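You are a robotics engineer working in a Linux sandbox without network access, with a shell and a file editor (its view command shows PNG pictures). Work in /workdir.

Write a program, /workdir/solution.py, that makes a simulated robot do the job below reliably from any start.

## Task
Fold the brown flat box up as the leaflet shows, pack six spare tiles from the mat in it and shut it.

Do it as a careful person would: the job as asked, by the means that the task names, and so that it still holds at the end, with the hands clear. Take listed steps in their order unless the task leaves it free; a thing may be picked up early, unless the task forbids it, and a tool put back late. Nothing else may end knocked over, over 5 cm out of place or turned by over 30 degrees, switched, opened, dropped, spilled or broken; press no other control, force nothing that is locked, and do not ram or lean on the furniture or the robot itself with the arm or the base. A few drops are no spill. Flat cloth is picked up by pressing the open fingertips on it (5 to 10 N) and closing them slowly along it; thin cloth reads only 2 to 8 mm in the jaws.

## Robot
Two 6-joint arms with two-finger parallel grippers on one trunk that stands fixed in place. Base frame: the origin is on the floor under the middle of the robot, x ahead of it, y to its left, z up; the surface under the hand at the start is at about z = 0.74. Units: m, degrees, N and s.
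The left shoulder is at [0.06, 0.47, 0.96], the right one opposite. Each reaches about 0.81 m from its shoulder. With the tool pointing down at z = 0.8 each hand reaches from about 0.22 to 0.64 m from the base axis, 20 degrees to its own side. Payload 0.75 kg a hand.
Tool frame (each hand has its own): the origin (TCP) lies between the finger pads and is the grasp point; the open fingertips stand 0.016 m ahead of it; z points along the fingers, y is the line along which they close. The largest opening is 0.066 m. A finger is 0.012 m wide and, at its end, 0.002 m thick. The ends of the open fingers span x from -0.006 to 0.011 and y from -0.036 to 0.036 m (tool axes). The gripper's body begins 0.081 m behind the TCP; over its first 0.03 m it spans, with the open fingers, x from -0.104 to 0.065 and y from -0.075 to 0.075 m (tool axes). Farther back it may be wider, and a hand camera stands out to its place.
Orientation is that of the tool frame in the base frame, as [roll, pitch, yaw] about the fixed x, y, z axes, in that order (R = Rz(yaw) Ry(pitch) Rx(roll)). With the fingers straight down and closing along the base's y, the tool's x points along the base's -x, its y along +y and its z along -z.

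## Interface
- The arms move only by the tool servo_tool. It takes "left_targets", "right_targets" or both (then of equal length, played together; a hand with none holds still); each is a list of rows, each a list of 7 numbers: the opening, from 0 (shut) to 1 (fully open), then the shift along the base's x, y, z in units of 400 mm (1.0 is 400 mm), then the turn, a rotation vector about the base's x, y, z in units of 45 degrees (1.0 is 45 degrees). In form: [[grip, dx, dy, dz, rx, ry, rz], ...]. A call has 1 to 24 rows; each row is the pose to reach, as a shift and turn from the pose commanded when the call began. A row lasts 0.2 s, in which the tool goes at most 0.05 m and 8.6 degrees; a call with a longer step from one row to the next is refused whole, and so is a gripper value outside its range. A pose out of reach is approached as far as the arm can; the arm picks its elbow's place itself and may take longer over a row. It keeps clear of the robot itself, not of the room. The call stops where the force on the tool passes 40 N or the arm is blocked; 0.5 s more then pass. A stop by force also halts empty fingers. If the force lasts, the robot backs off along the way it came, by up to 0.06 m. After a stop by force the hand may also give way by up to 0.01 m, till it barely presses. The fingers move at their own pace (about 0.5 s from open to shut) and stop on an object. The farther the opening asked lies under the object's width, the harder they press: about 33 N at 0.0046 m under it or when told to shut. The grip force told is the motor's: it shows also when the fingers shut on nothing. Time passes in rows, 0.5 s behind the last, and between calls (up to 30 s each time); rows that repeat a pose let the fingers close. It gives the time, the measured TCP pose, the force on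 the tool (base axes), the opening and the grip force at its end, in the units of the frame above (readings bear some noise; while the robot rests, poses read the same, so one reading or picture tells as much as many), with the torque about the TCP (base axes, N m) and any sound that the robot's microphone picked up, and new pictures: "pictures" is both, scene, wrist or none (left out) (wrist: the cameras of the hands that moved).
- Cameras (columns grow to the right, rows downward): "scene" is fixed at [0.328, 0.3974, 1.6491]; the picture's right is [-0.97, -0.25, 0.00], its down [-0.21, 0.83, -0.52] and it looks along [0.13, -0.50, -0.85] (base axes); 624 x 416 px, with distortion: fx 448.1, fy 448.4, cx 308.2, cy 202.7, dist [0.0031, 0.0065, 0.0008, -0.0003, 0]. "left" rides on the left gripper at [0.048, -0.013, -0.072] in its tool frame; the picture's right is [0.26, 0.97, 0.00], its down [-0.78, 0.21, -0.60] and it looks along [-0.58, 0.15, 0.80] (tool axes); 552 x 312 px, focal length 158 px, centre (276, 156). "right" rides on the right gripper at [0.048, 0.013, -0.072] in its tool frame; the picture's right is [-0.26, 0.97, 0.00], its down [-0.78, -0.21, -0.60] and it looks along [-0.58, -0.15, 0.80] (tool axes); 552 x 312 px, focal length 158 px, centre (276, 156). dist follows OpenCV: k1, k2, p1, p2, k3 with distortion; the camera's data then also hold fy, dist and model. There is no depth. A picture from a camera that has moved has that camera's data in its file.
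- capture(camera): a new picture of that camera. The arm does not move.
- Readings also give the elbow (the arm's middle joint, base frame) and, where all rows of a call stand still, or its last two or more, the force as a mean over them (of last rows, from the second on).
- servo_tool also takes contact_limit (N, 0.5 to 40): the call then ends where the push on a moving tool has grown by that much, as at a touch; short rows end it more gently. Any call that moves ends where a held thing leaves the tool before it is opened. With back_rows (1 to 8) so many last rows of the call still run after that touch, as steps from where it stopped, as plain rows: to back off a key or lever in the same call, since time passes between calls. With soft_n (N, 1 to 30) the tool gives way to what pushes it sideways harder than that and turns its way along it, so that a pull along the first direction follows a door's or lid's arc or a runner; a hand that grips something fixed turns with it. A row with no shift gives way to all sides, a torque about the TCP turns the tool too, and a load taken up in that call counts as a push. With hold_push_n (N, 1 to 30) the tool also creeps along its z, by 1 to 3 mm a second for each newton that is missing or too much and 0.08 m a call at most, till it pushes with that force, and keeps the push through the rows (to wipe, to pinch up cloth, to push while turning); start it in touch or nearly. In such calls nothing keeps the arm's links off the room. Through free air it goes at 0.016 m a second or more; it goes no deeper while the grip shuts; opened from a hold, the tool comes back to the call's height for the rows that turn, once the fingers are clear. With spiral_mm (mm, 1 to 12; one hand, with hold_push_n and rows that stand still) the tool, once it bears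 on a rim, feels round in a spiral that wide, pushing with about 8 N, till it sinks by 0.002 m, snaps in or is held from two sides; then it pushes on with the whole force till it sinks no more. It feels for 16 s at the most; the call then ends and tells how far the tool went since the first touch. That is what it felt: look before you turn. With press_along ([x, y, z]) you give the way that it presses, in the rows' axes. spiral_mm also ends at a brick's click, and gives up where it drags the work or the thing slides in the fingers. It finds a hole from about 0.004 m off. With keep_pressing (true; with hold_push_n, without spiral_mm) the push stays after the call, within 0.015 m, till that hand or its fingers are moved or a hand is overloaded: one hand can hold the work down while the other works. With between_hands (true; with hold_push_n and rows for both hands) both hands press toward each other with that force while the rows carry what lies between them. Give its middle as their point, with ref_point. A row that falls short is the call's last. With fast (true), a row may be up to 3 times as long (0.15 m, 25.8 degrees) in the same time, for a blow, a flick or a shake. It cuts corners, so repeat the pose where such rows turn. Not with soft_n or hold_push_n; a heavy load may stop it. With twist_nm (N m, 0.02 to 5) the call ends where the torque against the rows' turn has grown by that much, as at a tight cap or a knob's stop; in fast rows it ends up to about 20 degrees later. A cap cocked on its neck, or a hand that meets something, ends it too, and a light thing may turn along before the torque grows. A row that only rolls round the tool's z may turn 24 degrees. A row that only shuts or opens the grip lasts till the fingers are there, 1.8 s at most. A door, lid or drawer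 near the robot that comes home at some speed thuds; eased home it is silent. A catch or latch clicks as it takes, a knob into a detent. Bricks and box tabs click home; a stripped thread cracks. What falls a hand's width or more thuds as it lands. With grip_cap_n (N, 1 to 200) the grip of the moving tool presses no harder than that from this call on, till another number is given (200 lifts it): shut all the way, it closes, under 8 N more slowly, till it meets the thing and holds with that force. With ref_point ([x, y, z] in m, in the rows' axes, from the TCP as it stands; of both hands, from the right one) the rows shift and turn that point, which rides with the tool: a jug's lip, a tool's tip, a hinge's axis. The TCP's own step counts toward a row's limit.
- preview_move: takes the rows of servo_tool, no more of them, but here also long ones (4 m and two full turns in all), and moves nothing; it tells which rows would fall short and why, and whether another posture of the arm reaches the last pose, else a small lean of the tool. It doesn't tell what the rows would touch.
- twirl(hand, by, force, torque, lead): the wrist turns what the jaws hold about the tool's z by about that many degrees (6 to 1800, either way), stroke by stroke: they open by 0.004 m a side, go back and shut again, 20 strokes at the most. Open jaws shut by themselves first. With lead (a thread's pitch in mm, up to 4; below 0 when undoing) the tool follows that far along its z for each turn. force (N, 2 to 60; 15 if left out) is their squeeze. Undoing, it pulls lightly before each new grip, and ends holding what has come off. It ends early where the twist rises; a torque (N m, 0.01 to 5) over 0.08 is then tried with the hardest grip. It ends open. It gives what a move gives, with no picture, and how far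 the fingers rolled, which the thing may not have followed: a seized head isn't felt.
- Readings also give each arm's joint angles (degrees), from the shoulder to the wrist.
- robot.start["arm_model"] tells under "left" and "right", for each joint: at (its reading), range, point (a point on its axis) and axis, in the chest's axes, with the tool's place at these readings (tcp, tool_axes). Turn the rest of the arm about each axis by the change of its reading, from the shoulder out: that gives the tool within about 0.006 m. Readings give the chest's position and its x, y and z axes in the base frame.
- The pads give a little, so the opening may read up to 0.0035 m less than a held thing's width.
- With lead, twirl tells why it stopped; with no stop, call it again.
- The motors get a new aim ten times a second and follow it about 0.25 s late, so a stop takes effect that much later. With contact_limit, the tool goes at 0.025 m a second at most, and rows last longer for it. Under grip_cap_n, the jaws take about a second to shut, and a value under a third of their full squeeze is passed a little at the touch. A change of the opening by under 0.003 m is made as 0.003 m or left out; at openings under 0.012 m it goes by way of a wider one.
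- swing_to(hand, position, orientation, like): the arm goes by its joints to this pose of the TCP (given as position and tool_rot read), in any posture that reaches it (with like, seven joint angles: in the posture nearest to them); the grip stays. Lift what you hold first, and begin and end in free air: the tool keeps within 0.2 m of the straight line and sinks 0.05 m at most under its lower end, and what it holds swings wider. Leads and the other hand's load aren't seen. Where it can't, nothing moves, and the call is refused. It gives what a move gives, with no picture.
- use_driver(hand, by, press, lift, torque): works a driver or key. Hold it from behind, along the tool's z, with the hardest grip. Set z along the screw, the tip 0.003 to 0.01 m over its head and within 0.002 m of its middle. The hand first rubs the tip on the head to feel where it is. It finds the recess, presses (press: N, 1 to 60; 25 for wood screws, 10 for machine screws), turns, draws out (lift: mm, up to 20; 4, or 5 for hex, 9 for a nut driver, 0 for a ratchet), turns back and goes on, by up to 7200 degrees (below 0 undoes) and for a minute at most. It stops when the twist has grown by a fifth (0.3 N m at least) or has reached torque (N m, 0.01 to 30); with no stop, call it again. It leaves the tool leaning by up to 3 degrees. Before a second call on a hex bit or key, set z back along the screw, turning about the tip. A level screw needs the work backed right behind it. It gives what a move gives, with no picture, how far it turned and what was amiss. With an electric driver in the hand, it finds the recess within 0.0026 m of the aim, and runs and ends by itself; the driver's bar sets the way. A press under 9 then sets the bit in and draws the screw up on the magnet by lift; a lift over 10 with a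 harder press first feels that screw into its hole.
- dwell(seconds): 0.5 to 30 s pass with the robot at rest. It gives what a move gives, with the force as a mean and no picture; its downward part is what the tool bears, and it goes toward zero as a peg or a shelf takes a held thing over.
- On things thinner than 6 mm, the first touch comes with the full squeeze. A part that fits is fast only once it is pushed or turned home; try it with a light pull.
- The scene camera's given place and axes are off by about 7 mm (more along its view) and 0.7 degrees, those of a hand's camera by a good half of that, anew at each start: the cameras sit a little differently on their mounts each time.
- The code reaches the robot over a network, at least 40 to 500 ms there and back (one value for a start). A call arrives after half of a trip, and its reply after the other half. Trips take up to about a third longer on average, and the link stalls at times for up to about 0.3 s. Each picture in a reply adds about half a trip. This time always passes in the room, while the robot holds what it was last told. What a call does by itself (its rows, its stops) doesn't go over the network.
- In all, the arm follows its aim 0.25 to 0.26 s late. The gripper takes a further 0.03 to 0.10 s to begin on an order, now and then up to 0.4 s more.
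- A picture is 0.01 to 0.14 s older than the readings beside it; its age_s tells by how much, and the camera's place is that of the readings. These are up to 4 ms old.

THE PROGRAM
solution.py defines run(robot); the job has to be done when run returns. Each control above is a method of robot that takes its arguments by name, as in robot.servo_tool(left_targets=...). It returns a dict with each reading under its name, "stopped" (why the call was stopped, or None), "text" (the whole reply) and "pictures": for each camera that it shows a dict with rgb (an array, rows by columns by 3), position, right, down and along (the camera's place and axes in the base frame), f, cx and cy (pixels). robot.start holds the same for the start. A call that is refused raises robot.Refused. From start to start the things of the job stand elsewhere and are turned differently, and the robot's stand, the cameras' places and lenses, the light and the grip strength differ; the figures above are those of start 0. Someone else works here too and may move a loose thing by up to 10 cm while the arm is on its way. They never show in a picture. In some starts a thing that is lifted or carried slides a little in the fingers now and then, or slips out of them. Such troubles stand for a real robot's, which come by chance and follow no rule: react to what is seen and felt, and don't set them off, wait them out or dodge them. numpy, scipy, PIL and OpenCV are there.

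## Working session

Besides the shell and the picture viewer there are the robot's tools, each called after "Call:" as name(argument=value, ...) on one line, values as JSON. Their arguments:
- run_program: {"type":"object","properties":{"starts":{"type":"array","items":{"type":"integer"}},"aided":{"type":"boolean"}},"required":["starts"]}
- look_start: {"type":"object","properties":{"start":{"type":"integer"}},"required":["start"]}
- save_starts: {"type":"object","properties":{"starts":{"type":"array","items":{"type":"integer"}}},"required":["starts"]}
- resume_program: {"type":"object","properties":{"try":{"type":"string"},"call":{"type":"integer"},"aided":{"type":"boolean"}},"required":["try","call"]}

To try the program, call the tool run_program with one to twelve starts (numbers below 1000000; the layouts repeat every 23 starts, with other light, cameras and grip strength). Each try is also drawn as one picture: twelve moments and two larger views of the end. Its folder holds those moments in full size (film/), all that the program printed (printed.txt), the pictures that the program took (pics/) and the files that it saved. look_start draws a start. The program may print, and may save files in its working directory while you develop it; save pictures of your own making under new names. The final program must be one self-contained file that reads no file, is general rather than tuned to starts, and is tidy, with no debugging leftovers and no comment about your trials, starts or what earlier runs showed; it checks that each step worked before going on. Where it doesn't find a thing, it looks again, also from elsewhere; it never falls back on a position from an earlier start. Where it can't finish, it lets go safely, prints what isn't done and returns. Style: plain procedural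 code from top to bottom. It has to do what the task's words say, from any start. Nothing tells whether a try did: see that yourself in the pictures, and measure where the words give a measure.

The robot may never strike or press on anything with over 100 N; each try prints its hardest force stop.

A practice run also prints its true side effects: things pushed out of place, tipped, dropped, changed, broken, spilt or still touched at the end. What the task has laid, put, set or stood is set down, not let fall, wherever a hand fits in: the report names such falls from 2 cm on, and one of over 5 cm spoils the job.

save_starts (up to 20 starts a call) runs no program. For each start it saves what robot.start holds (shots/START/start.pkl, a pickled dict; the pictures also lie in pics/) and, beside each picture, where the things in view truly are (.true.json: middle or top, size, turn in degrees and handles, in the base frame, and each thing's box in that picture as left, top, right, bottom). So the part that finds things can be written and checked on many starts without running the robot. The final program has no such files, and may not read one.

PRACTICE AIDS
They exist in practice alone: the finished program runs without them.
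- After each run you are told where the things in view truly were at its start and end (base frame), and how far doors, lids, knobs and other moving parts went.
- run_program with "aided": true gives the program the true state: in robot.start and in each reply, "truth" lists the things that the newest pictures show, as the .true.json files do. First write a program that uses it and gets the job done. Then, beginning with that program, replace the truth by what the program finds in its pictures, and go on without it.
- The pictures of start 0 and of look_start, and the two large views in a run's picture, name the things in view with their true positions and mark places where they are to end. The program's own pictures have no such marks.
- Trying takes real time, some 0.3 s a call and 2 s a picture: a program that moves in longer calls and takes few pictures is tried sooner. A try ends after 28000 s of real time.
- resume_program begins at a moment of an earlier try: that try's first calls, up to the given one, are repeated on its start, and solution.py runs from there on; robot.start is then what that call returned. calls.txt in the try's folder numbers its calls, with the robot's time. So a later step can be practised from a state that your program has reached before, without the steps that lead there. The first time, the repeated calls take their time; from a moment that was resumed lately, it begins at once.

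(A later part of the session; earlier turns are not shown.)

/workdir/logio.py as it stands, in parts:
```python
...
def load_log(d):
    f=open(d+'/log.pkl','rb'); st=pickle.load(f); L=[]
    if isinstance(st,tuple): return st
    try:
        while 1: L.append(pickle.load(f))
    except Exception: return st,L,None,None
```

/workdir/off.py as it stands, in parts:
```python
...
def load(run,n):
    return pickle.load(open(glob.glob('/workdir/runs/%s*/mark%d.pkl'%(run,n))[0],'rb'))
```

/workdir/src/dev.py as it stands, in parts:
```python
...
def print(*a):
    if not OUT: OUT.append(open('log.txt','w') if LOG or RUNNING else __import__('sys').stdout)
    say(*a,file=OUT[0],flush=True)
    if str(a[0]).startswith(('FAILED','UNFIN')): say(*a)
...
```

```bash
cd /workdir; cat src/b_rig.py
```

```text
# ---------------------------------------------------------------- arms
HANDS = ('left', 'right')
JOINTS = [0, 1, 3, 4, 5, 6]
FULL_GAP = 66.0
TABLE = 740.0
TIP = np.array([2.8, 0, 16.0])
DOWN = np.diag([-1.0, 1, -1])
# How far the tool trails its command: per joint by friction, by the hand's weight and by chance, then a fixed offset.
TRAIL = {'left': [0.18, 1.35, 0.55, 0.17, 0.22, 0.17, 0, -0.2, -0.1, -0.7, 0, 0] + [0] * 6 + [0, 0, -5, -0.4, 0.9, 0],
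         'right': [0.2, 1.05, 0.5, 0.2, 0.25, 0.3, 0, -0.3, -0.1, -0.65, 0, 0] + [0] * 6 + [0, 0, -11, 1.3, 0.9, 0]}
TRAIL_SPREAD = np.array([0.04, 0.15, 0.08, 0.05, 0.05, 0.06, 0, 0.2, 0.2, 0.2, 0.4, 0] + [0.08, 0.2, 0.25, 0.2, 0.2, 0.2] + [1.5, 1.5, 4, 0.3, 0.3, 0.3])
CHANCE, OFFSET = np.arange(12, 18), np.arange(18, 24)
OFFSET_AFTER_STOP = {'left': [-1.5, 2.5, -14, -1.3, 0.2, 0], 'right': [-3, -2.5, -7, -0.8, 0.1, 0]}
PLATFORM = (180.0, 840.0)
HULL = np.array([(x * w, y * h, z) for x in (-1, 1) for y in (-1, 1) for w, h, z in ((5, 36, 16), (22, 56, -25), (22, 62, -70), (35, 75, -100), (40, 40, -190))]
                + [(-104, y, z) for y in (-25, 25) for z in (-85, -125)])
STIFFNESS = np.array([200, 220, 250, 40, 80, 12.0])


class Unfinished(Exception):
    pass


def rotvec(R):
    return np.degrees(Rotation.from_matrix(R).as_rotvec())


def unit(v):
    v = np.asarray(v, float)
    return v / np.linalg.norm(v)


def difference(A, B):
    """Shift and turn that take pose B to pose A."""
    return np.r_[A[:3, 3] - B[:3, 3], rotvec(A[:3, :3] @ B[:3, :3].T)]


def moved(T, step):
    step = np.r_[step, 0, 0, 0]
    return frame(T[:3, 3] + step[:3], turn(step[3:6]) @ T[:3, :3])


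def forward(arm, q):
    """The tool's pose, the Jacobian (per radian) and the joints' places."""
    R, t, points, axes = np.eye(3), np.zeros(3), [], []
    for point, axis, spin in zip(arm.points, arm.axes, turn(arm.axes * (q - arm.at)[:, None])):
        points.append(R @ point + t)
        axes.append(R @ axis)
        t, R = t + R @ (point - spin @ point), R @ spin
    T = frame(t, R) @ arm.tool
    points, axes = np.array(points), np.array(axes)
    return T, np.vstack([np.cross(axes, T[:3, 3] - points).T, axes.T]), points


def inverse(arm, T, q, rounds=25):
    """Joint angles near q for this pose, and by how many mm they miss it."""
    weight = np.array([1, 1, 1, 200, 200, 200.0])
    for _ in range(rounds):
        now, J, _ = forward(arm, q)
        miss = difference(T, now) * [1, 1, 1, *np.radians(weight[3:])]
        if np.abs(miss).max() < 0.01:
            break
        J = J * weight[:, None]
        step = np.linalg.solve(J.T @ J + 10 * np.eye(6), J.T @ miss)
        q = np.clip(q + np.degrees(step * min(1, 0.5 / np.abs(step).max())), *arm.limits.T)
    return q, np.linalg.norm(miss)


def posture(arm, T):
    """Elbow-up joint angles for this pose, and by how many mm they miss it."""
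    reach = T[:3, 3] - 190 * T[:3, 2] - arm.points[1]
    swing = np.degrees(np.arctan2(-np.sign(arm.points[1][1]) * reach[1], reach[0]))
    best = None
    for roll in (0, 120, -120):
        q, miss = inverse(arm, T, np.array([swing, 35, 90, 0, 55, roll]), 40)
        miss += max(0, abs(q[3]) - 120)
        if best is None or miss < best[1]:
            best = q, miss
        if miss < 0.1:
            break
    return best


def read_pose(reply, hand):
    return frame(np.array(reply[hand + '_position']) / MM, Rotation.from_euler('xyz', reply[hand + '_tool_rot'], degrees=True).as_matrix())


def take_reply(rig, reply):
    """Notes the readings. What is known of play and friction fades as the joints move."""
    rig.reply = reply
    rig.clicks += str(reply.get('heard')).count('click')
    for hand, arm in rig.arms.items():
        arm.read = read_pose(reply, hand)
        q = inverse(arm, arm.read, np.array(reply[hand + '_joint angles'])[JOINTS], 3)[0]
        change = q - getattr(arm, 'q', q)
        arm.q, arm.change, arm.gap = q, change, reply[hand + '_finger_gap'] / MM
        arm.force = np.array(reply[hand + '_force'])
        kept = np.exp(-np.linalg.norm(change * [1, 1, 1, 1, 1, 0.5]) / 25)
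        drift(rig.state, rig.cov, SLOT[hand, 'play'], kept, PLAY)
        drift(arm.trail, arm.trail_cov, CHANCE, kept, TRAIL_SPREAD[CHANCE])


def true_joints(rig, hand, state=None):
    state = rig.state if state is None else state
    return rig.arms[hand].q + state[SLOT[hand, 'joints']] + state[SLOT[hand, 'play']]


def true_pose(rig, hand, state=None):
    return forward(rig.arms[hand], true_joints(rig, hand, state))[0]


# ---------------------------------------------------------------- what is known about the box and the robot's errors
FOLDS = NAMES[1:]
UNKNOWN = 30.0
PLAY = np.array([0.12, 0.15, 0.15, 0.3, 0.35, 0.3])
SLOT = {'box': np.arange(6), 'folds': 6 + np.arange(len(FOLDS))}
for _key in [(_h, _k) for _h in HANDS for _k in ('joints', 'play', 'mount')] + [('scene', 'mount')]:
    SLOT[_key] = max(_v.max() for _v in SLOT.values()) + 1 + np.arange(6)
SLOT.update({_n: 6 + _i for _i, _n in enumerate(FOLDS)})


def drift(state, cov, slot, kept, spread):
    """Keeps this share of an estimate, and lets its uncertainty go toward this spread."""
    state[slot] *= kept
    cov[slot] *= kept
    cov[:, slot] *= kept
    cov[slot, slot] += (1 - kept ** 2) * np.square(spread)


def believe(rig, name, value, spread):
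    drift(rig.state, rig.cov, SLOT[name], 0.0, spread)
    rig.state[SLOT[name]] = value


def unsure(rig, name):
    """Whether a panel's angle, or that of one that carries it, is too loosely known to look for its lines."""
    return name != 'base' and (rig.cov[SLOT[name], SLOT[name]] >= UNKNOWN ** 2 - 1 or unsure(rig, PANELS[name][0]))


def doubt(rig, name, spread):
    rig.cov[SLOT[name], SLOT[name]] += np.square(spread)


def box_pose(rig, state=None):
    b = (rig.state if state is None else state)[SLOT['box']]
    return frame(b[:3], turn([b[3], b[4], 0]) @ turn([0, 0, b[5]]))


def fold_angles(rig):
    return dict(zip(FOLDS, rig.state[SLOT['folds']]))


def set_up(robot):
    """The rig: models of both arms, and the filter with all that is known about the box and the robot."""
    start = robot.start
    size = SLOT['scene', 'mount'][-1] + 1
    rig = SimpleNamespace(robot=robot, arms={}, state=np.zeros(size), cov=np.zeros((size, size)), mounts={}, carrying=False, clicks=0, packed=[], shapes=[{}], leeway=0)
    chest = given_frame(start['chest position'], start['chest axes'])
    for hand in HANDS:
        model = start['arm_model'][hand]
        axes = np.array(model['axis'])[JOINTS] @ chest[:3, :3].T
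        rig.arms[hand] = SimpleNamespace(
            at=np.array(model['at'])[JOINTS], limits=np.array(model['range'])[JOINTS],
            points=apply(chest, np.array(model['point'])[JOINTS] / MM),
            axes=axes / np.linalg.norm(axes, axis=1)[:, None],
            tool=chest @ given_frame(model['tcp'], model['tool_axes']),
            command=read_pose(start, hand), grip=min(FULL_GAP, start[hand + '_finger_gap'] / MM), view=None,
            lag=np.zeros(6), trail=np.array(TRAIL[hand], float), trail_cov=np.diag(TRAIL_SPREAD ** 2))
        believe(rig, (hand, 'joints'), 0, [0.6, 0.6, 0.6, 2, 2, 2.5])
        believe(rig, (hand, 'play'), 0, PLAY)
        believe(rig, (hand, 'mount'), 0, [3.5, 3.5, 3.5, 0.3, 0.3, 0.3])
        rig.mounts[hand] = np.linalg.inv(read_pose(start, hand)) @ camera_frame(start['pictures'][hand])
    rig.mounts['scene'] = camera_frame(start['pictures']['scene'])
    believe(rig, ('scene', 'mount'), 0, [7, 7, 12, 0.6, 0.6, 0.6])
    believe(rig, 'folds', 0, 0.01)
    believe(rig, 'box', [*WORK[:2], TABLE, 0, 0, 0], 0.01)
    take_reply(rig, start)
    for arm in rig.arms.values():
        arm.aim = arm.q
    return rig


def camera_pose(rig, camera, state=None):
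    state = rig.state if state is None else state
    mount = moved(rig.mounts[camera], state[SLOT[camera, 'mount']])
    return mount if camera == 'scene' else true_pose(rig, camera, state) @ mount


def update(rig, H, x, spread):
    """Take in that H @ state has turned out to be off by x, with this remaining covariance."""
    before = H @ rig.cov @ H.T + 1e-9 * np.eye(len(H))
    gain = np.linalg.solve(before, H @ rig.cov).T
    rig.state += gain @ x
    rig.cov -= gain @ (before - spread) @ gain.T
    rig.cov = (rig.cov + rig.cov.T) / 2


def finger_outline(gap):
    """Points on the outline of the fingers' ends as a hand camera sees them, and the outline's way there."""
    back = np.linspace(2, 26, 9)[:, None]
    edges = [([7.54, gap / 2 + 2.66, 16.2] + back * [0.21, 0.4, -1], [0.21, 0.4, -1]),
             ([-1.91, gap / 2, 16.2] + back * [-0.35, 0.09, -1], [0.35, -0.09, 1]),
             (np.linspace([0, gap / 2, 16.2], [5.5, gap / 2, 16.2], 4), [1, 0, 0])]
    points = np.vstack([p for p, _ in edges])
    ways = np.vstack([np.tile(w, (len(p), 1)) for p, w in edges])
    return np.vstack([points, points * [1, -1, 1]]), np.vstack([ways, ways * [-1, 1, -1]])


def sample(image, pixels):
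    grid = pixels.astype(np.float32).reshape(len(pixels), -1, 2)
    return cv2.remap(image, grid, None, cv2.INTER_LINEAR).reshape(pixels.shape[:-1] + image.shape[2:])


def see_fingers(rig, hand, picture):
    """Finds how the hand camera sits, from the outline of the open fingers."""
    slot = SLOT[hand, 'mount']
    points, ways = finger_outline(rig.arms[hand].gap)
    pixels = lambda x, p=points: project(picture, apply(np.linalg.inv(moved(rig.mounts[hand], rig.state[slot] + x)), p))
    along = pixels(0, points + ways) - pixels(0)
    inward = along[:, ::-1] * [-1, 1] / np.linalg.norm(along, axis=1)[:, None]
    grey = cv2.GaussianBlur(picture['rgb'].astype(np.float32).mean(2), (0, 0), 0.7)
    soft = cv2.GaussianBlur(np.log(grey + 10), (0, 0), 1.3)
    shifts = np.stack(np.meshgrid(np.arange(-25, 26), np.arange(-25, 26)), -1).reshape(-1, 1, 2)
    guesses = [pixels(np.r_[rig.mounts[hand][:3, 2] * d, 0, 0, 0]) + shifts for d in range(-12, 13, 3)]
    values = [np.minimum(sample(soft, g - 2 * inward) - sample(soft, g + 2 * inward), 0.7).mean(1) for g in guesses]
    level, shift = np.unravel_index(np.argmax(values), np.shape(values))
    if values[level][shift] < 0.3:
        return False
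    guess, x = guesses[level][shift], np.zeros(6)
    prior = np.linalg.inv(rig.cov[np.ix_(slot, slot)])
    offsets = np.arange(-5, 5.1, 0.25)
    for first in (True, False, False):
        slope = -np.gradient(sample(grey, guess[:, None] + inward[:, None] * offsets[:, None]), axis=1)
        peak = np.maximum(slope - 0.5 * slope.max(1, keepdims=True), 0)
        edge = guess + inward * ((peak * offsets).sum(1) / (peak.sum(1) + 1e-9))[:, None]
        clear = slope.max(1) > 3
        for k in range(6):
            miss = ((edge - pixels(x)) * inward).sum(1)
            J = np.array([((pixels(x + 0.01 * e) - pixels(x)) * inward).sum(1) / 0.01 for e in np.eye(6)]).T
            weight = clear / 0.4 ** 2 / (1 if first and k == 0 else 1 + (miss / 0.5) ** 2)
            spread = np.linalg.inv(prior + (J.T * weight) @ J)
            x = x + spread @ ((J.T * weight) @ miss - prior @ x)
        guess = pixels(x)
    if (clear & (np.abs(miss) < 0.6)).mean() < 0.7:
        return False
    update(rig, np.eye(len(rig.state))[slot], x, spread)
    return True


def see_box(rig, camera, picture, least, tested):
    """Fits the box's pose and fold angles to a picture.
    Returns how much of the picture that explains, or None if it does not suit.
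    The lines of tested panels have to be sharp to count, as a shadow's edge may pass for one."""
    seen_from = lambda state: np.linalg.inv(box_pose(rig, state)) @ camera_pose(rig, camera, state)
    eye = seen_from(rig.state)
    panels = [name for name in NAMES if not unsure(rig, name)]
    loose = [name for name in panels[1:] if rig.cov[SLOT[name], SLOT[name]] > 0.05]
    H = np.zeros((6 + len(loose), len(rig.state)))
    own = [SLOT[camera, part] for part in (('mount',) if camera == 'scene' else ('joints', 'play', 'mount'))]
    for k in np.concatenate([SLOT['box']] + own):
        H[:6, k] = difference(seen_from(rig.state + 0.01 * np.eye(len(rig.state))[k]), eye) / 0.01
    for row, name in enumerate(loose):
        H[6 + row, SLOT[name]] = 1
    angles = fold_angles(rig)

    def model(x):
        return np.linalg.inv(moved(eye, x[:6])), {**angles, **{name: angles[name] + d for name, d in zip(loose, x[6:])}}

    if 'prepared' not in picture:
        picture['prepared'] = prepare(picture)
    fit = fit_lines(picture, picture['prepared'], model, panels, H @ rig.cov @ H.T + 1e-6 * np.eye(len(H)))
    rig.fit = fit and (fit['used'], fit['quality'])  #dev
    if fit is None or fit['used'] < 8 or fit['quality'] < least - rig.leeway:
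        return None
    update(rig, H, fit['x'], fit['spread'])
    return np.nansum(fit['hit'] - least + 0.2 - 0.4 * np.isin(NAMES, tested)[fit['index']])


def best_of(rig, guesses, pictures, least=0.5, tested=()):
    """Tries each guess, a dict of what to believe, on the pictures and keeps the one that explains most.
    Returns all that suit, as (merit, state, covariance)."""
    before, trials = (rig.state, rig.cov), []
    for guess in guesses:
        rig.state, rig.cov = before[0].copy(), before[1].copy()
        for name, belief in guess.items():
            believe(rig, name, *belief)
        merit = sum(see_box(rig, camera, picture, least, tested) or 0 for camera, picture in pictures.items())
        if merit:
            trials.append((merit, rig.state, rig.cov))
        DEBUG.append((merit, rig.state, rig.fit))  #dev
    _, rig.state, rig.cov = max(trials, key=lambda trial: trial[0], default=(0, *before))
    return trials


def from_above(rig, camera, picture, image, xs, ys, height):
    """The image laid on a level grid: rows go along x, columns along y."""
    X, Y = np.meshgrid(xs, ys, indexing='ij')
    local = apply(np.linalg.inv(camera_pose(rig, camera)), np.dstack([X, Y, np.full(X.shape, TABLE + height)]))
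    pixels = np.where(local[..., 2:] > 20, np.clip(project(picture, local), -9, 9999), -9)
    return cv2.remap(image, pixels.astype(np.float32), None, cv2.INTER_LINEAR)


def detail(values, valid, fine, coarse):
    """What is left of an image between two blurs."""
    sharp, soft = (cv2.GaussianBlur(values * valid, (0, 0), sigma) / (cv2.GaussianBlur(valid, (0, 0), sigma) + 1e-6)
                   for sigma in (fine, coarse))
    return (sharp - soft) * valid


def likely_spots(rig, camera, picture, middle, reach, yaws, step=2.5, count=3):
    """Where the box may be, as (x, y, yaw): its shape and lines are matched to the picture laid on the table."""
    half = int(340 / step)
    xs, ys = (c + step * np.arange(-int(reach / step) - half, int(reach / step) + half + 1) for c in middle)
    top = from_above(rig, camera, picture, prepare(picture), xs, ys, THICK)
    valid = (top[..., 3] > 0.99).astype(np.float32)
    warm = np.clip(detail(top[..., 0] - top[..., 2], valid, 1, 7) / 0.05, -1, 1)
    dark = np.clip(-detail(top[..., :3].mean(2), valid, 0.8, 2.5) / 0.025, -1, 1)
    eye, scores = camera_pose(rig, camera)[:3, 3] - [*middle, TABLE + THICK], []
    for yaw in yaws:
        shape, lines = np.zeros((2, 2 * half + 1, 2 * half + 1), np.float32)
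        for name, T in panel_frames(fold_angles(rig)).items():
            corners = apply(frame(axes=turn([0, 0, yaw])) @ T, np.pad(PANELS[name][3], ((0, 0), (0, 1))))
            shadow = eye[:2] + (corners - eye)[:, :2] * eye[2] / (eye[2] - corners[:, 2:])
            outline = np.rint(shadow[:, ::-1] / step + half).astype(np.int32)
            cv2.fillPoly(shape, [outline], 1)
            cv2.polylines(lines, [outline], True, 1)
        everywhere = np.ones_like(shape)
        scores.append(cv2.matchTemplate(warm, detail(shape, everywhere, 1, 7), cv2.TM_CCORR)
                      + 3 * cv2.matchTemplate(dark, detail(lines, everywhere, 1.2, 3.5), cv2.TM_CCORR))
    scores, spots = np.array(scores), []
    for _ in range(count):
        k, i, j = np.unravel_index(scores.argmax(), scores.shape)
        spots.append((xs[i + half], ys[j + half], yaws[k]))
        scores[np.abs((yaws - yaws[k] + 180) % 360 - 180) < 8, max(0, i - 6):i + 7, max(0, j - 6):j + 7] = -np.inf
    return spots


def look(rig, camera):
    return rig.robot.capture(camera=camera)['pictures'][camera]


# ---------------------------------------------------------------- motion
def start_afresh(rig, hand):
    """A stop makes the measured pose the commanded one, which changes the fixed offset. Returns the change."""
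    arm = rig.arms[hand]
    change = OFFSET_AFTER_STOP[hand] - arm.trail[OFFSET]
    drift(arm.trail, arm.trail_cov, OFFSET, 0.0, [3, 3, 6, 1, 1, 1])
    arm.trail[OFFSET], arm.command = OFFSET_AFTER_STOP[hand], arm.read
    return np.r_[change[:3], arm.read[:3, :3] @ change[3:]]


def send(rig, rows, **options):
    """Plays rows of (commanded pose, opening in mm) for one or both hands. A card that leaves the jaws is no reason to end."""
    while any(rows.values()):
        targets, done = {}, 22
        for hand, steps in rows.items():
            arm = rig.arms[hand]
            targets[hand + '_targets'] = [[float(np.clip(gap / FULL_GAP, 0, 1)), *(difference(T, arm.command) / [400, 400, 400, 45, 45, 45]).tolist()]
                                          for T, gap in steps[:done]]
            arm.command, arm.grip = steps[:done][-1]
        reply = rig.robot.servo_tool(**targets, **options)
        take_reply(rig, reply)
        if reply['stopped'] and 'left the tool' in reply['stopped'] and not rig.carrying:
            count = len(next(iter(rows.values())))
            done = min(count, int(re.search(r'row (\d+)', reply['stopped']).group(1))) - 1
            for hand, arm in rig.arms.items():
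                steps = rows.get(hand, [(arm.command, arm.grip)] * count)[done:]
                change = start_afresh(rig, hand)
                steps = [(moved(T, change), gap) for T, gap in steps]
                way = difference(steps[0][0], arm.read)
                rows[hand] = [(moved(arm.read, way * part), steps[0][1]) for part in np.linspace(0, 1, 7)[1:-1]] + steps
        elif reply['stopped'] or 'out of reach' in reply['text']:
            for hand in (HANDS if reply['stopped'] else rows):
                start_afresh(rig, hand)
                rig.arms[hand].aim = rig.arms[hand].q
            raise Unfinished('a move was cut short: %s' % (reply['stopped'] or 'out of reach'))
        else:
            rows = {hand: steps[done:] for hand, steps in rows.items()}


def trail_terms(arm, q):
    """The tool's pose, and the matrix that takes the arm's trail to how far its command has to lie ahead."""
    T, J, points = forward(arm, q)
    weight = (np.cross(apply(T, (0, 0, -110)) - points, (0, 0, -0.01)) * J[3:].T).sum(1)
    J[:3] = np.radians(J[:3])
    offset = np.eye(6)
    offset[3:, 3:] = T[:3, :3]
    return T, np.hstack([J * arm.lag, J * weight, J, offset])


def bent(T, J, force, at):
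    """How far the command has to lie beyond the tool for it to push with this force at this point of it."""
    torque = np.degrees(J[:3]).T @ force + J[3:].T @ np.cross(T[:3, :3] @ at, force)
    return J @ np.degrees(torque * MM / STIFFNESS)


def learn_trail(arm):
    """After a move through free air: learns from how far the tool came to rest off its command."""
    T, H = trail_terms(arm, arm.q)
    J = H[:, CHANCE]
    noise = 0.05 + np.where(arm.change * arm.lag > 0.1, 0, 0.25 * arm.trail[:6])
    gain = np.linalg.solve(H @ arm.trail_cov @ H.T + (J * noise ** 2) @ J.T + 0.01 * np.eye(6), H @ arm.trail_cov).T
    arm.trail = arm.trail + gain @ (difference(arm.command, T) - H @ arm.trail)
    arm.trail_cov = arm.trail_cov - gain @ H @ arm.trail_cov + np.diag(np.isin(np.arange(24), CHANCE) * 0.04 ** 2)
    arm.aim = arm.q


def play(rig, paths, rest=0, push={}, **options):
    """Plays rows of (motor angles to reach, opening), commanding ahead by each joint's friction and sag."""
    rows = {}
    for hand, path in paths.items():
        arm = rig.arms[hand]
        rows[hand] = []
        for q, gap in path:
            arm.lag = np.clip(arm.lag + (q - arm.aim) / 0.08, -1, 1)
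            arm.aim = q
            T, H = trail_terms(arm, q)
            ahead = H @ arm.trail
            if hand in push:
                force, at = push[hand]
                give = bent(T, H[:, CHANCE], unit(force), at)
                parts = unit(force) @ H[:3, CHANCE] * arm.trail[:6]
                ahead += give * (np.linalg.norm(force) + (np.abs(parts).sum() - parts @ arm.lag) / (give[:3] @ unit(force)))
            rows[hand].append((moved(T, ahead), gap))
    count = len(rows[hand])
    fine = {hand: [] for hand in rows}
    for k in range(count):
        last = {hand: fine[hand][-1] if k else (rig.arms[hand].command, rig.arms[hand].grip) for hand in rows}
        steps = {hand: difference(rows[hand][k][0], last[hand][0]) for hand in rows}
        parts = int(max(np.ceil(max(np.linalg.norm(d[:3]) / (7 if push else 45), np.linalg.norm(d[3:]) / 8, 1)) for d in steps.values()))
        for hand in rows:
            fine[hand] += [(moved(last[hand][0], steps[hand] * (j + 1) / parts), rows[hand][k][1]) for j in range(parts)]
    send(rig, {hand: steps + steps[-1:] * rest for hand, steps in fine.items()}, **options)


def joint_error(rig, hand):
    return true_joints(rig, hand) - rig.arms[hand].q


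def aimed_pose(rig, hand):
    return forward(rig.arms[hand], rig.arms[hand].aim + joint_error(rig, hand))[0]


def glide(rig, keys, pace=(15, 5), **options):
    """Moves the hands on straight lines through keys: for each hand a list of (true pose, opening or None)."""
    now = {hand: (aimed_pose(rig, hand), rig.arms[hand].grip, rig.arms[hand].aim + joint_error(rig, hand)) for hand in keys}
    paths = {hand: [] for hand in keys}
    for k in range(len(next(iter(keys.values())))):
        steps = {hand: difference(keys[hand][k][0], now[hand][0]) for hand in keys}
        count = int(max(np.ceil(max(np.linalg.norm(d[:3]) / pace[0], np.linalg.norm(d[3:]) / pace[1], 1)) for d in steps.values()))
        for hand in keys:
            (T, gap, q), (goal, new_gap) = now[hand], keys[hand][k]
            new_gap = gap if new_gap is None else new_gap
            for j in range(1, count + 1):
                q, miss = inverse(rig.arms[hand], moved(T, steps[hand] * j / count), q)
                if miss > 8:
                    raise Unfinished('the %s hand cannot reach the work' % hand)
                paths[hand].append((q - joint_error(rig, hand), gap + (new_gap - gap) * j / count))
            now[hand] = goal, new_gap, q
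    play(rig, paths, **options)


def go(rig, hand, T, gap=None, **options):
    glide(rig, {hand: [(T, gap)]}, **options)


def settle(rig, hand, T, within=1.2, rounds=2):
    """In free air: corrects the command till the tool is truly at this pose."""
    arm = rig.arms[hand]
    for _ in range(rounds):
        learn_trail(arm)
        miss = difference(T, true_pose(rig, hand))
        if np.linalg.norm(miss[:3]) < within and np.linalg.norm(miss[3:]) < 0.6 * within:
            break
        go(rig, hand, T)


def strain(arm, poses, q=None):
    """How ill a path suits the arm: 0 is easy, 1 is barely possible."""
    q, miss = posture(arm, poses[0]) if q is None else inverse(arm, poses[0], q)
    worst = miss
    for A, B in zip(poses[:1] + poses, poses):
        step = difference(B, A)
        count = int(max(np.linalg.norm(step[:3]) / 40, np.linalg.norm(step[3:]) / 10)) + 1
        for k in range(1, count + 1):
            if worst > 3:
                return worst
            T = moved(A, step * k / count)
            new, miss = inverse(arm, T, q)
            hull = apply(T, HULL)
            miss = max(miss, 1 + np.minimum(PLATFORM[0] - hull[:, 0], PLATFORM[1] - hull[:, 2]).max() / 15)
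            room = np.minimum(new - arm.limits[:, 0], arm.limits[:, 1] - new)
            whirl = np.abs(new - q)[3:].max() / max(np.linalg.norm(step[3:]) / count, np.linalg.norm(step[:3]) / count / 4, 1)
            worst, q = max(worst, miss, (6 / (room + 0.1)).max(), whirl / 5), new
    return worst


# ---------------------------------------------------------------- ways through free air
FINGER = np.array([2, 12, 24, 38, 54, 72.0])
BODY = np.array([(0, y, -100, 28) for y in (-52, -25, 0, 25, 52)] + [(-45, 0, -105, 28), (-78, 0, -105, 28), (48, 0, -85, 22), (0, 0, -145, 42), (0, 0, -190, 42)])
DETOURS = ((0, 0), (0, 45), (45, 0), (45, 55), (0, 110), (80, 120), (40, 190))
LEAFLET_X = 640.0
ROOM = 22.0


def arm_balls(arm, q, gap):
    """Balls that cover the hand and the forearm: rows of x, y, z and radius."""
    T, _, points = forward(arm, q)
    fingers = [np.c_[2.8 - 0.07 * FINGER, side * (gap / 2 + 0.5 + 0.23 * np.minimum(FINGER, 45)), 16 - FINGER, 4.5 + 0.28 * FINGER] for side in (-1, 1)]
    hand = np.vstack(fingers + [BODY])
    forearm = np.linspace(apply(T, [0, 0, -190]), points[2], 5)[1:]
    return np.vstack([np.c_[apply(T, hand[:, :3]), hand[:, 3]], np.c_[forearm, [45] * 4]])


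def crowding(rig, hand, path, gap):
    """How much a path of joint angles comes too near the box, the table, the leaflet, the platform or the other arm."""
    if not len(path):
        return 0.0
    balls = np.array([arm_balls(rig.arms[hand], q, gap) for q in path])
    p, other = balls[..., :3], HANDS[hand == 'left']
    apart = [p[..., 2] - TABLE - 22, np.maximum(p[..., 0] - PLATFORM[0] + 20, p[..., 2] - PLATFORM[1] + 10), np.maximum(LEAFLET_X + ROOM - p[..., 0], p[..., 2] - 1100)]
    for ball in arm_balls(rig.arms[other], true_joints(rig, other), rig.arms[other].gap):
        apart.append(np.linalg.norm(p - ball[:3], axis=-1) - ball[3])
    for name, T in panel_frames(fold_angles(rig)).items():
        local, corners = apply(np.linalg.inv(box_pose(rig) @ T), p), np.array(PANELS[name][3], float)
        ways = np.roll(corners, -1, 0) - corners
        outward = ways[:, ::-1] * (1, -1) / np.linalg.norm(ways, axis=1)[:, None]
        beside = (local[..., :2] @ outward.T - (corners * outward).sum(1)).max(-1)
        apart.append(np.hypot(np.maximum(beside, 0), local[..., 2]))
    return float((np.maximum(0, ROOM - (np.min(apart, 0) - balls[..., 3]).min(1)) ** 2).sum())


def by_joints(a, b):
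    return np.linspace(a, b, int(np.ceil(np.abs((b - a) / [4, 4, 4, 6, 6, 7]).max())) + 1)[1:]


def detours(rig, hand, q, gap):
    """Straight ways out from a posture, back along the tool and up: each as (cost, joint angles on the way)."""
    arm = rig.arms[hand]
    T, ways = forward(arm, q)[0], []
    for back, rise in DETOURS:
        path, miss, corners = [q], 0, np.cumsum([[0, 0, 0], -back * T[:3, 2], [0, 0, rise]], 0)
        for a, b in zip(corners, corners[1:]):
            for shift in np.linspace(a, b, int(np.ceil(np.linalg.norm(b - a) / 18)) + 1)[1:]:
                new, off = inverse(arm, moved(T, shift), path[-1])
                miss = max(miss, off, np.abs(new - path[-1]).max() / 5)
                path.append(new)
        if miss < 4:
            ways.append((len(path) + 0.2 * crowding(rig, hand, path[1:], gap), path))
    return ways


def travel(rig, hand, T, gap=None):
    """Goes to a pose by the shortest way that keeps clear of things."""
    arm, error = rig.arms[hand], joint_error(rig, hand)
    gap = arm.grip if gap is None else gap
    if np.abs(difference(T, aimed_pose(rig, hand))).max() < 6:
        return go(rig, hand, T, gap) if gap != arm.grip else None
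    goal, miss = posture(arm, T)
    if miss > 8:
        raise Unfinished('the %s hand cannot reach the work' % hand)
    ins = detours(rig, hand, goal, gap)
    plans = [(a + b + len(by_joints(out[-1], into[-1])), out, into) for a, out in detours(rig, hand, arm.aim + error, arm.gap) for b, into in ins]
    best = (np.inf,)
    for cost, out, into in sorted(plans, key=lambda plan: plan[0]):
        if cost < best[0]:
            middle = by_joints(out[-1], into[-1])
            cost += 0.2 * crowding(rig, hand, middle[:-1], gap)
            if cost < best[0]:
                best = cost, [(q, arm.grip) for q in out[1:]] + [(q, gap) for q in (*middle, *into[-2::-1], goal)]
    play(rig, {hand: [(q - error, opening) for q, opening in best[1]]})
    settle(rig, hand, T)
```

```bash
cd /workdir; ls shots | head -30 | tr '\n' ' '; ls shots/7 shots/7/pics; python3 - <<'E'
import json
j=json.load(open('/workdir/shots/7/pics/000_scene.true.json')) if __import__('os').path.exists('/workdir/shots/7/pics/000_scene.true.json') else None
print(str(j)[:1500])
E
grep -l -i shirt shots/*/pics/*.true.json | wc -l; cat logio.py; sed -n 1,80p src/dev.py
```

```text
0 1 10 11 12 13 14 15 16 17 18 19 2 20 21 22 3 4 5 6 7 8 9 shots/7:
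pics
start.pkl

shots/7/pics:
000_left.json
000_left.png
000_left.true.json
000_right.json
000_right.png
000_right.true.json
000_scene.json
000_scene.png
000_scene.true.json
{'time_s': 0.0, 'things': [{'name': 'brown flat box', 'centre': [0.306, -0.036, 0.741], 'size': [0.203, 0.148, 0.003], 'yaw': -108.0, 'tilt': 0, 'foot_top_z': [0.74, 0.743], 'box': [293, 244, 375, 301]}, {'name': 'spare tile', 'centre': [0.461, 0.399, 0.757], 'size': [0.045, 0.045, 0.018], 'yaw': 107.0, 'tilt': 0, 'foot_top_z': [0.748, 0.766], 'box': [253, 178, 270, 192]}, {'name': 'brown flat box inside', 'top': [0.307, -0.037, 0.743], 'size': [0.176, 0.111], 'yaw': -108.0}, {'name': 'spare tile', 'centre': [0.383, 0.366, 0.757], 'size': [0.045, 0.045, 0.018], 'yaw': 120.0, 'tilt': 0, 'foot_top_z': [0.748, 0.766], 'box': [244, 194, 261, 207]}, {'name': 'spare tile', 'centre': [0.415, 0.288, 0.757], 'size': [0.045, 0.045, 0.018], 'yaw': 115.0, 'tilt': 0, 'foot_top_z': [0.748, 0.766], 'box': [268, 198, 285, 213]}, {'name': 'spare tile', 'centre': [0.494, 0.322, 0.757], 'size': [0.045, 0.045, 0.018], 'yaw': 117.0, 'tilt': 0, 'foot_top_z': [0.748, 0.766], 'box': [277, 183, 293, 196]}, {'name': 'spare tile', 'centre': [0.304, 0.332, 0.757], 'size': [0.045, 0.045, 0.018], 'yaw': 108.0, 'tilt': 0, 'foot_top_z': [0.748, 0.766], 'box': [233, 208, 252, 224]}, {'name': 'spare tile', 'centre': [0.337, 0.255, 0.757], 'size': [0.045, 0.045, 0.018], 'yaw': 110.0, 'tilt': 0, 'foot_top_z': [0.748, 0.766], 'box': [258, 213, 276, 229]}, {'name': 'brown flat box front wall', 'centre': [0.214, -0.007, 0.741], 'moves': 'turns', 'axis': [0.3, 0.95, 0.0], 'pivot': [0.235, -0.014, 0.741], 'now': -0.
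0
import pickle
def load_log(d):
    f=open(d+'/log.pkl','rb'); st=pickle.load(f); L=[]
    if isinstance(st,tuple): return st
    try:
        while 1: L.append(pickle.load(f))
    except Exception: return st,L,None,None


# ---- dev
import pickle
np.set_printoptions(precision=1,suppress=True,linewidth=170)
LOG=[]; RESUME=None
import builtins; say=builtins.print; OUT=[]
def print(*a):
    if not OUT: OUT.append(open('log.txt','w') if LOG or RUNNING else __import__('sys').stdout)
    say(*a,file=OUT[0],flush=True)
    if str(a[0]).startswith(('FAILED','UNFIN')): say(*a)
RUNNING=[]
SHORT={'right side':'sideR','left side':'sideL','right front ear':'fearR','left front ear':'fearL','right back ear':'bearR','left back ear':'bearL','front wall':'front','wall top':'rim','inner wall':'inner','back wall':'back','lid':'lid','lid flap':'tuck','right lid wing':'wingR','left lid wing':'wingL'}
def truth(rig):
    T={t['name'].replace('brown flat box','').strip():t for t in rig.reply.get('truth',[])}
    return T.get(''),{SHORT.get(k,k):t['now'] for k,t in T.items() if 'now' in t}
def cheat(rig,s=2):
    b,a=truth(rig)
    believe(rig,'box',[b['centre'][0]*1000,b['centre'][1]*1000,740,0,0,b['yaw']],[s,s,.2,.03,.03,s/3])
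def tipof(rig,h,s=0):
    return apply(np.linalg.inv(box_pose(rig))@true_pose(rig,h),TIP+[0,s*rig.arms[h].gap/2,0])
def show(rig,h,tag=''):
    b,a=truth(rig); r=rig.reply
    print(rig.robot.n,tag,'F',rig.arms[h].force@box_pose(rig)[:3,:3],'gap %.1f/%.0f'%(rig.arms[h].gap,r[h+'_grasp_force']),'tips',tipof(rig,h,1),tipof(rig,h,-1),
          ' '.join('%s=%.0f'%(k,v) for k,v in a.items() if abs(v)>.6),
          ('box',(np.array(b['centre'])*1000-rig.state[:3]).round().tolist(),round((b['yaw']-rig.state[5]+180)%360-180),b['tilt']) if b else '')
def flush():
    while LOG:
        e=LOG.pop(0)
        for p in e['r'].get('pictures',{}).values(): p.pop('prepared',None)
        pickle.dump(e,RUNNING[0]); RUNNING[0].flush()
class Spy:
    def __init__(s,robot): s.r=robot; s.start=robot.start; s.n=0; s.Refused=robot.Refused; s.rig=None
    def __getattr__(s,name):
        def f(**k):
            r=getattr(s.r,name)(**k); s.n+=1
            ex=[l for l in r['text'].split('\n') if not l.startswith(('left_','right_','chest','t:','left joints','right joints','stops so'))]
            if ex and name!='capture': print('  call',s.n,' | '.join(ex)[:260])
            g=s.rig
            flush()
            LOG.append(dict(n=s.n,name=name,k=k,r=r,state=g.state.copy(),cov=g.cov.astype(np.float32) if r.get('pictures') else None,arms={h:dict(command=a.command,aim=a.aim,lag=a.lag,trail=a.trail.copy(),grip=a.grip) for h,a in g.arms.items()}))
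            return r
        return f
DEBUG=[]; FIX=False; _best_of=best_of
def best_of(rig,guesses,pictures,least=.5,tested=()):
    del DEBUG[:]; before=rig.state.copy(),rig.cov.copy(); ok=_best_of(rig,guesses,pictures,least,tested)
    if rig.robot is None or not LOG: return ok
    e=LOG[-1]; rig.reply={**rig.reply,'truth':e['r'].get('truth',[])}; b,a=truth(rig); top=max(DEBUG,key=lambda d:d[0])
    e.update(after=rig.state.copy(),fit=top[2],truth=(b,a),guesses=guesses); bad=[]
    if not ok: print('   NOFIT',rig.robot.n,top[2])
    for k,v in a.items():
        if k in HOOK and (not all(h in a for h in HOOK) or abs(a['rim']+a['inner']-bend_of(rig,HOOK))<10): continue
        if k in SLOT and abs(v-rig.state[SLOT[k]])>8 and rig.cov[SLOT[k],SLOT[k]]>.05 and not unsure(rig,k) and ok:
            print('   FIX',rig.robot.n,k,round(v),round(rig.state[SLOT[k]]))
            if FIX: believe(rig,k,v,3)
    if ok and b and 'box' not in guesses[0] and (np.linalg.norm(np.array(b['centre'][:2])*1000-rig.state[:2])>22 or abs((b['yaw']-rig.state[5]+180)%360-180)>6):
        print('   FIX box',rig.robot.n,np.array(b['centre'][:2])*1000-rig.state[:2],(b['yaw']-rig.state[5]+180)%360-180,top[2])
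    return ok
def steps(rig,a=0,b=99):
    for i,(name,step,*args) in list(enumerate(STEPS))[a:b]:
        mark(rig,'STEP %d %s t%.0f'%(i,name,rig.reply['t'])); amiss=attempt(rig,step,*args,tries=TRIES)
        if amiss: print('FAILED',name,amiss); break
    mark(rig,'t%.0f'%rig.reply['t']); attempt(rig,stand_clear)
TRIES=3
def run(robot):
    spy=Spy(robot); RUNNING.append(open('log.pkl','wb')); pickle.dump(robot.start,RUNNING[0])
    if RESUME:
        import glob
        rig=pickle.load(open(glob.glob('/workdir/runs/%s*/mark%d.pkl'%RESUME)[0],'rb')); rig.robot=spy; spy.n=RESUME[1]; rig.__dict__.setdefault('shapes',[{}])
    else: rig=set_up(spy)
    spy.rig=rig
    try: experiment(rig)
    except Unfinished as e: print('UNFINISHED',e)
    finally:
        mark(rig,'end'); flush()
def lean(azim,tilt,roll=0): return turn([0,0,azim])@turn([0,-tilt,0])@DOWN@turn([0,0,roll])
def pose(point,z,y,at=TIP):
    z=unit(z); y=unit(np.asarray(y,float)-z*(z@y)); R=np.c_[np.cross(y,z),y,z]
    return frame(np.asarray(point,float)-R@at,R)
def hinge(rig,name):
```

```bash
cd /workdir; cat > shirt2.py <<'E'
import glob,json,sys,pickle
import numpy as np
from logio import load_log
names=set(); S={}
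for d in sorted(glob.glob('runs/09[56]_start*')):
    try: st,L,_,_=load_log(d)
    except Exception as e: print(d,e); continue
    s=int(d.split('start')[1]); seen=[]
    for e in [dict(n=0,r=st)]+L:
        for t in e['r'].get('truth',[]):
            names.add(t['name'])
            if 'shirt' in t['name']: seen.append((e['n'],t))
    print(s,s%23,len(seen),[{k:v for k,v in seen[0][1].items() if k not in('name','box')}] if seen else '')
print(names)
E
python3 shirt2.py
```

```text
100 8 0 
101 9 7 [{'centre': [0.562, -0.818, 0.784], 'corners': [[0.491, -0.908, 0.743], [0.71, -0.883, 0.747], [0.663, -0.734, 0.742], [0.487, -0.755, 0.801]], 'top_z': 0.884, 'own_corners': [[0.57, -0.912, 0.743], [0.544, -0.808, 0.742], [0.691, -0.899, 0.752], [0.503, -0.887, 0.741]], 'lies_open': 0.12, 'neck': [0.594, -0.708, 0.745]}]
104 12 6 [{'centre': [0.612, -0.768, 0.784], 'corners': [[0.541, -0.858, 0.743], [0.76, -0.833, 0.747], [0.713, -0.684, 0.742], [0.537, -0.705, 0.801]], 'top_z': 0.884, 'own_corners': [[0.62, -0.862, 0.743], [0.594, -0.758, 0.742], [0.741, -0.849, 0.752], [0.553, -0.837, 0.741]], 'lies_open': 0.12, 'neck': [0.644, -0.658, 0.745]}]
107 15 6 [{'centre': [0.562, -0.719, 0.784], 'corners': [[0.491, -0.808, 0.743], [0.71, -0.783, 0.747], [0.663, -0.634, 0.742], [0.486, -0.655, 0.801]], 'top_z': 0.884, 'own_corners': [[0.57, -0.812, 0.743], [0.544, -0.708, 0.742], [0.691, -0.799, 0.752], [0.503, -0.787, 0.741]], 'lies_open': 0.12, 'neck': [0.594, -0.608, 0.745]}]
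108 16 6 [{'centre': [0.512, -0.719, 0.784], 'corners': [[0.441, -0.808, 0.743], [0.66, -0.783, 0.747], [0.613, -0.634, 0.742], [0.436, -0.655, 0.801]], 'top_z': 0.884, 'own_corners': [[0.52, -0.812, 0.743], [0.494, -0.708, 0.742], [0.641, -0.799, 0.752], [0.453, -0.787, 0.741]], 'lies_open': 0.12, 'neck': [0.544, -0.608, 0.745]}]
109 17 62 [{'centre': [0.562, -0.718, 0.784], 'corners': [[0.491, -0.808, 0.743], [0.71, -0.783, 0.747], [0.663, -0.634, 0.742], [0.487, -0.655, 0.801]], 'top_z': 0.884, 'own_corners': [[0.57, -0.812, 0.743], [0.544, -0.708, 0.742], [0.691, -0.799, 0.752], [0.503, -0.787, 0.741]], 'lies_open': 0.12, 'neck': [0.594, -0.608, 0.745]}]
110 18 7 [{'centre': [0.562, -0.719, 0.784], 'corners': [[0.491, -0.808, 0.743], [0.71, -0.783, 0.747], [0.663, -0.634, 0.742], [0.486, -0.655, 0.801]], 'top_z': 0.884, 'own_corners': [[0.57, -0.812, 0.743], [0.544, -0.708, 0.742], [0.691, -0.799, 0.752], [0.503, -0.787, 0.741]], 'lies_open': 0.12, 'neck': [0.594, -0.608, 0.745]}]
112 20 69 [{'centre': [0.512, -0.669, 0.784], 'corners': [[0.441, -0.758, 0.743], [0.66, -0.733, 0.747], [0.613, -0.584, 0.742], [0.436, -0.605, 0.801]], 'top_z': 0.884, 'own_corners': [[0.52, -0.762, 0.743], [0.494, -0.658, 0.742], [0.641, -0.749, 0.752], [0.453, -0.737, 0.741]], 'lies_open': 0.12, 'neck': [0.544, -0.558, 0.745]}]
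113 21 61 [{'centre': [0.562, -0.719, 0.784], 'corners': [[0.491, -0.808, 0.743], [0.71, -0.783, 0.747], [0.663, -0.634, 0.742], [0.486, -0.655, 0.801]], 'top_z': 0.884, 'own_corners': [[0.57, -0.812, 0.743], [0.544, -0.708, 0.742], [0.691, -0.799, 0.752], [0.503, -0.787, 0.741]], 'lies_open': 0.12, 'neck': [0.594, -0.608, 0.745]}]
92 0 2 [{'centre': [0.662, -0.819, 0.784], 'corners': [[0.591, -0.908, 0.743], [0.81, -0.883, 0.747], [0.763, -0.734, 0.742], [0.586, -0.755, 0.801]], 'top_z': 0.884, 'own_corners': [[0.67, -0.912, 0.743], [0.644, -0.808, 0.742], [0.791, -0.899, 0.752], [0.602, -0.887, 0.741]], 'lies_open': 0.12, 'neck': [0.694, -0.708, 0.745]}]
95 3 25 [{'centre': [0.562, -0.819, 0.784], 'corners': [[0.491, -0.908, 0.743], [0.71, -0.883, 0.747], [0.663, -0.734, 0.742], [0.486, -0.755, 0.801]], 'top_z': 0.884, 'own_corners': [[0.57, -0.912, 0.743], [0.544, -0.808, 0.742], [0.691, -0.899, 0.752], [0.502, -0.887, 0.741]], 'lies_open': 0.12, 'neck': [0.594, -0.708, 0.745]}]
98 6 12 [{'centre': [0.512, -0.769, 0.784], 'corners': [[0.441, -0.858, 0.743], [0.66, -0.833, 0.747], [0.613, -0.684, 0.742], [0.436, -0.705, 0.801]], 'top_z': 0.884, 'own_corners': [[0.52, -0.862, 0.743], [0.494, -0.758, 0.742], [0.641, -0.849, 0.752], [0.453, -0.837, 0.741]], 'lies_open': 0.12, 'neck': [0.544, -0.658, 0.745]}]
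116 1 9 [{'centre': [0.562, -0.819, 0.784], 'corners': [[0.491, -0.908, 0.743], [0.71, -0.883, 0.747], [0.663, -0.734, 0.742], [0.486, -0.755, 0.801]], 'top_z': 0.884, 'own_corners': [[0.57, -0.912, 0.743], [0.544, -0.808, 0.742], [0.691, -0.899, 0.752], [0.502, -0.887, 0.741]], 'lies_open': 0.12, 'neck': [0.594, -0.708, 0.745]}]
118 3 13 [{'centre': [0.562, -0.819, 0.784], 'corners': [[0.491, -0.908, 0.743], [0.71, -0.883, 0.747], [0.663, -0.734, 0.742], [0.486, -0.755, 0.801]], 'top_z': 0.884, 'own_corners': [[0.57, -0.912, 0.743], [0.544, -0.808, 0.742], [0.691, -0.899, 0.752], [0.502, -0.887, 0.741]], 'lies_open': 0.12, 'neck': [0.594, -0.708, 0.745]}]
120 5 112 [{'centre': [0.512, -0.619, 0.784], 'corners': [[0.441, -0.708, 0.743], [0.66, -0.683, 0.747], [0.613, -0.534, 0.742], [0.437, -0.555, 0.801]], 'top_z': 0.884, 'own_corners': [[0.52, -0.712, 0.743], [0.494, -0.608, 0.742], [0.641, -0.699, 0.752], [0.453, -0.687, 0.741]], 'lies_open': 0.12, 'neck': [0.544, -0.508, 0.745]}]
122 7 2 [{'centre': [0.512, -0.618, 0.784], 'corners': [[0.441, -0.708, 0.743], [0.66, -0.683, 0.747], [0.613, -0.534, 0.742], [0.437, -0.555, 0.801]], 'top_z': 0.884, 'own_corners': [[0.52, -0.712, 0.743], [0.494, -0.608, 0.742], [0.641, -0.699, 0.752], [0.453, -0.687, 0.741]], 'lies_open': 0.12, 'neck': [0.544, -0.508, 0.745]}]
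125 10 11 [{'centre': [0.562, -0.719, 0.784], 'corners': [[0.491, -0.808, 0.743], [0.71, -0.783, 0.747], [0.663, -0.634, 0.742], [0.486, -0.655, 0.801]], 'top_z': 0.884, 'own_corners': [[0.57, -0.812, 0.743], [0.544, -0.708, 0.742], [0.691, -0.799, 0.752], [0.503, -0.787, 0.741]], 'lies_open': 0.12, 'neck': [0.594, -0.608, 0.745]}]
128 13 54 [{'centre': [0.512, -0.669, 0.784], 'corners': [[0.441, -0.758, 0.743], [0.66, -0.733, 0.747], [0.613, -0.584, 0.742], [0.436, -0.605, 0.801]], 'top_z': 0.884, 'own_corners': [[0.52, -0.762, 0.743], [0.494, -0.658, 0.742], [0.641, -0.749, 0.752], [0.453, -0.737, 0.741]], 'lies_open': 0.12, 'neck': [0.544, -0.558, 0.745]}]
129 14 9 [{'centre': [0.612, -0.719, 0.784], 'corners': [[0.541, -0.808, 0.743], [0.76, -0.783, 0.747], [0.713, -0.634, 0.742], [0.536, -0.655, 0.801]], 'top_z': 0.884, 'own_corners': [[0.62, -0.812, 0.743], [0.594, -0.708, 0.742], [0.741, -0.799, 0.752], [0.553, -0.787, 0.741]], 'lies_open': 0.12, 'neck': [0.644, -0.608, 0.745]}]
131 16 20 [{'centre': [0.512, -0.718, 0.784], 'corners': [[0.441, -0.808, 0.743], [0.66, -0.783, 0.747], [0.613, -0.634, 0.742], [0.437, -0.655, 0.801]], 'top_z': 0.884, 'own_corners': [[0.52, -0.812, 0.743], [0.494, -0.708, 0.742], [0.641, -0.799, 0.752], [0.453, -0.787, 0.741]], 'lies_open': 0.12, 'neck': [0.544, -0.608, 0.745]}]
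133 18 5 [{'centre': [0.562, -0.719, 0.784], 'corners': [[0.491, -0.808, 0.743], [0.71, -0.783, 0.747], [0.663, -0.634, 0.742], [0.486, -0.655, 0.801]], 'top_z': 0.884, 'own_corners': [[0.57, -0.812, 0.743], [0.544, -0.708, 0.742], [0.691, -0.799, 0.752], [0.503, -0.787, 0.741]], 'lies_open': 0.12, 'neck': [0.594, -0.608, 0.745]}]
135 20 55 [{'centre': [0.512, -0.668, 0.784], 'corners': [[0.441, -0.758, 0.743], [0.66, -0.733, 0.747], [0.613, -0.584, 0.742], [0.437, -0.605, 0.801]], 'top_z': 0.884, 'own_corners': [[0.52, -0.762, 0.743], [0.494, -0.658, 0.742], [0.641, -0.749, 0.752], [0.453, -0.737, 0.741]], 'lies_open': 0.12, 'neck': [0.544, -0.558, 0.745]}]
137 22 5 [{'centre': [0.562, -0.718, 0.784], 'corners': [[0.491, -0.808, 0.743], [0.71, -0.783, 0.747], [0.663, -0.634, 0.742], [0.487, -0.655, 0.801]], 'top_z': 0.884, 'own_corners': [[0.57, -0.812, 0.743], [0.544, -0.708, 0.742], [0.691, -0.799, 0.752], [0.503, -0.787, 0.741]], 'lies_open': 0.12, 'neck': [0.594, -0.608, 0.745]}]
138 0 17 [{'centre': [0.662, -0.819, 0.784], 'corners': [[0.591, -0.908, 0.743], [0.81, -0.883, 0.747], [0.763, -0.734, 0.742], [0.586, -0.755, 0.801]], 'top_z': 0.884, 'own_corners': [[0.67, -0.912, 0.743], [0.644, -0.808, 0.742], [0.791, -0.899, 0.752], [0.602, -0.887, 0.741]], 'lies_open': 0.12, 'neck': [0.694, -0.708, 0.745]}]
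{'brown flat box right back ear', 'brown flat box lid', 'brown flat box inside', 'brown flat box left side', 'brown flat box lid flap', 'brown flat box wall top', 'brown flat box front wall', 'spare tile', 'brown flat box left back ear', 'mat', 'brown flat box right front ear', 'brown flat box left lid wing', 'brown flat box back wall', 'brown flat box right side', 'brown flat box left front ear', 'brown flat box', 'brown flat box inner wall', 'brown flat box right lid wing', 'leaflet', 'orange work t-shirt'}
```

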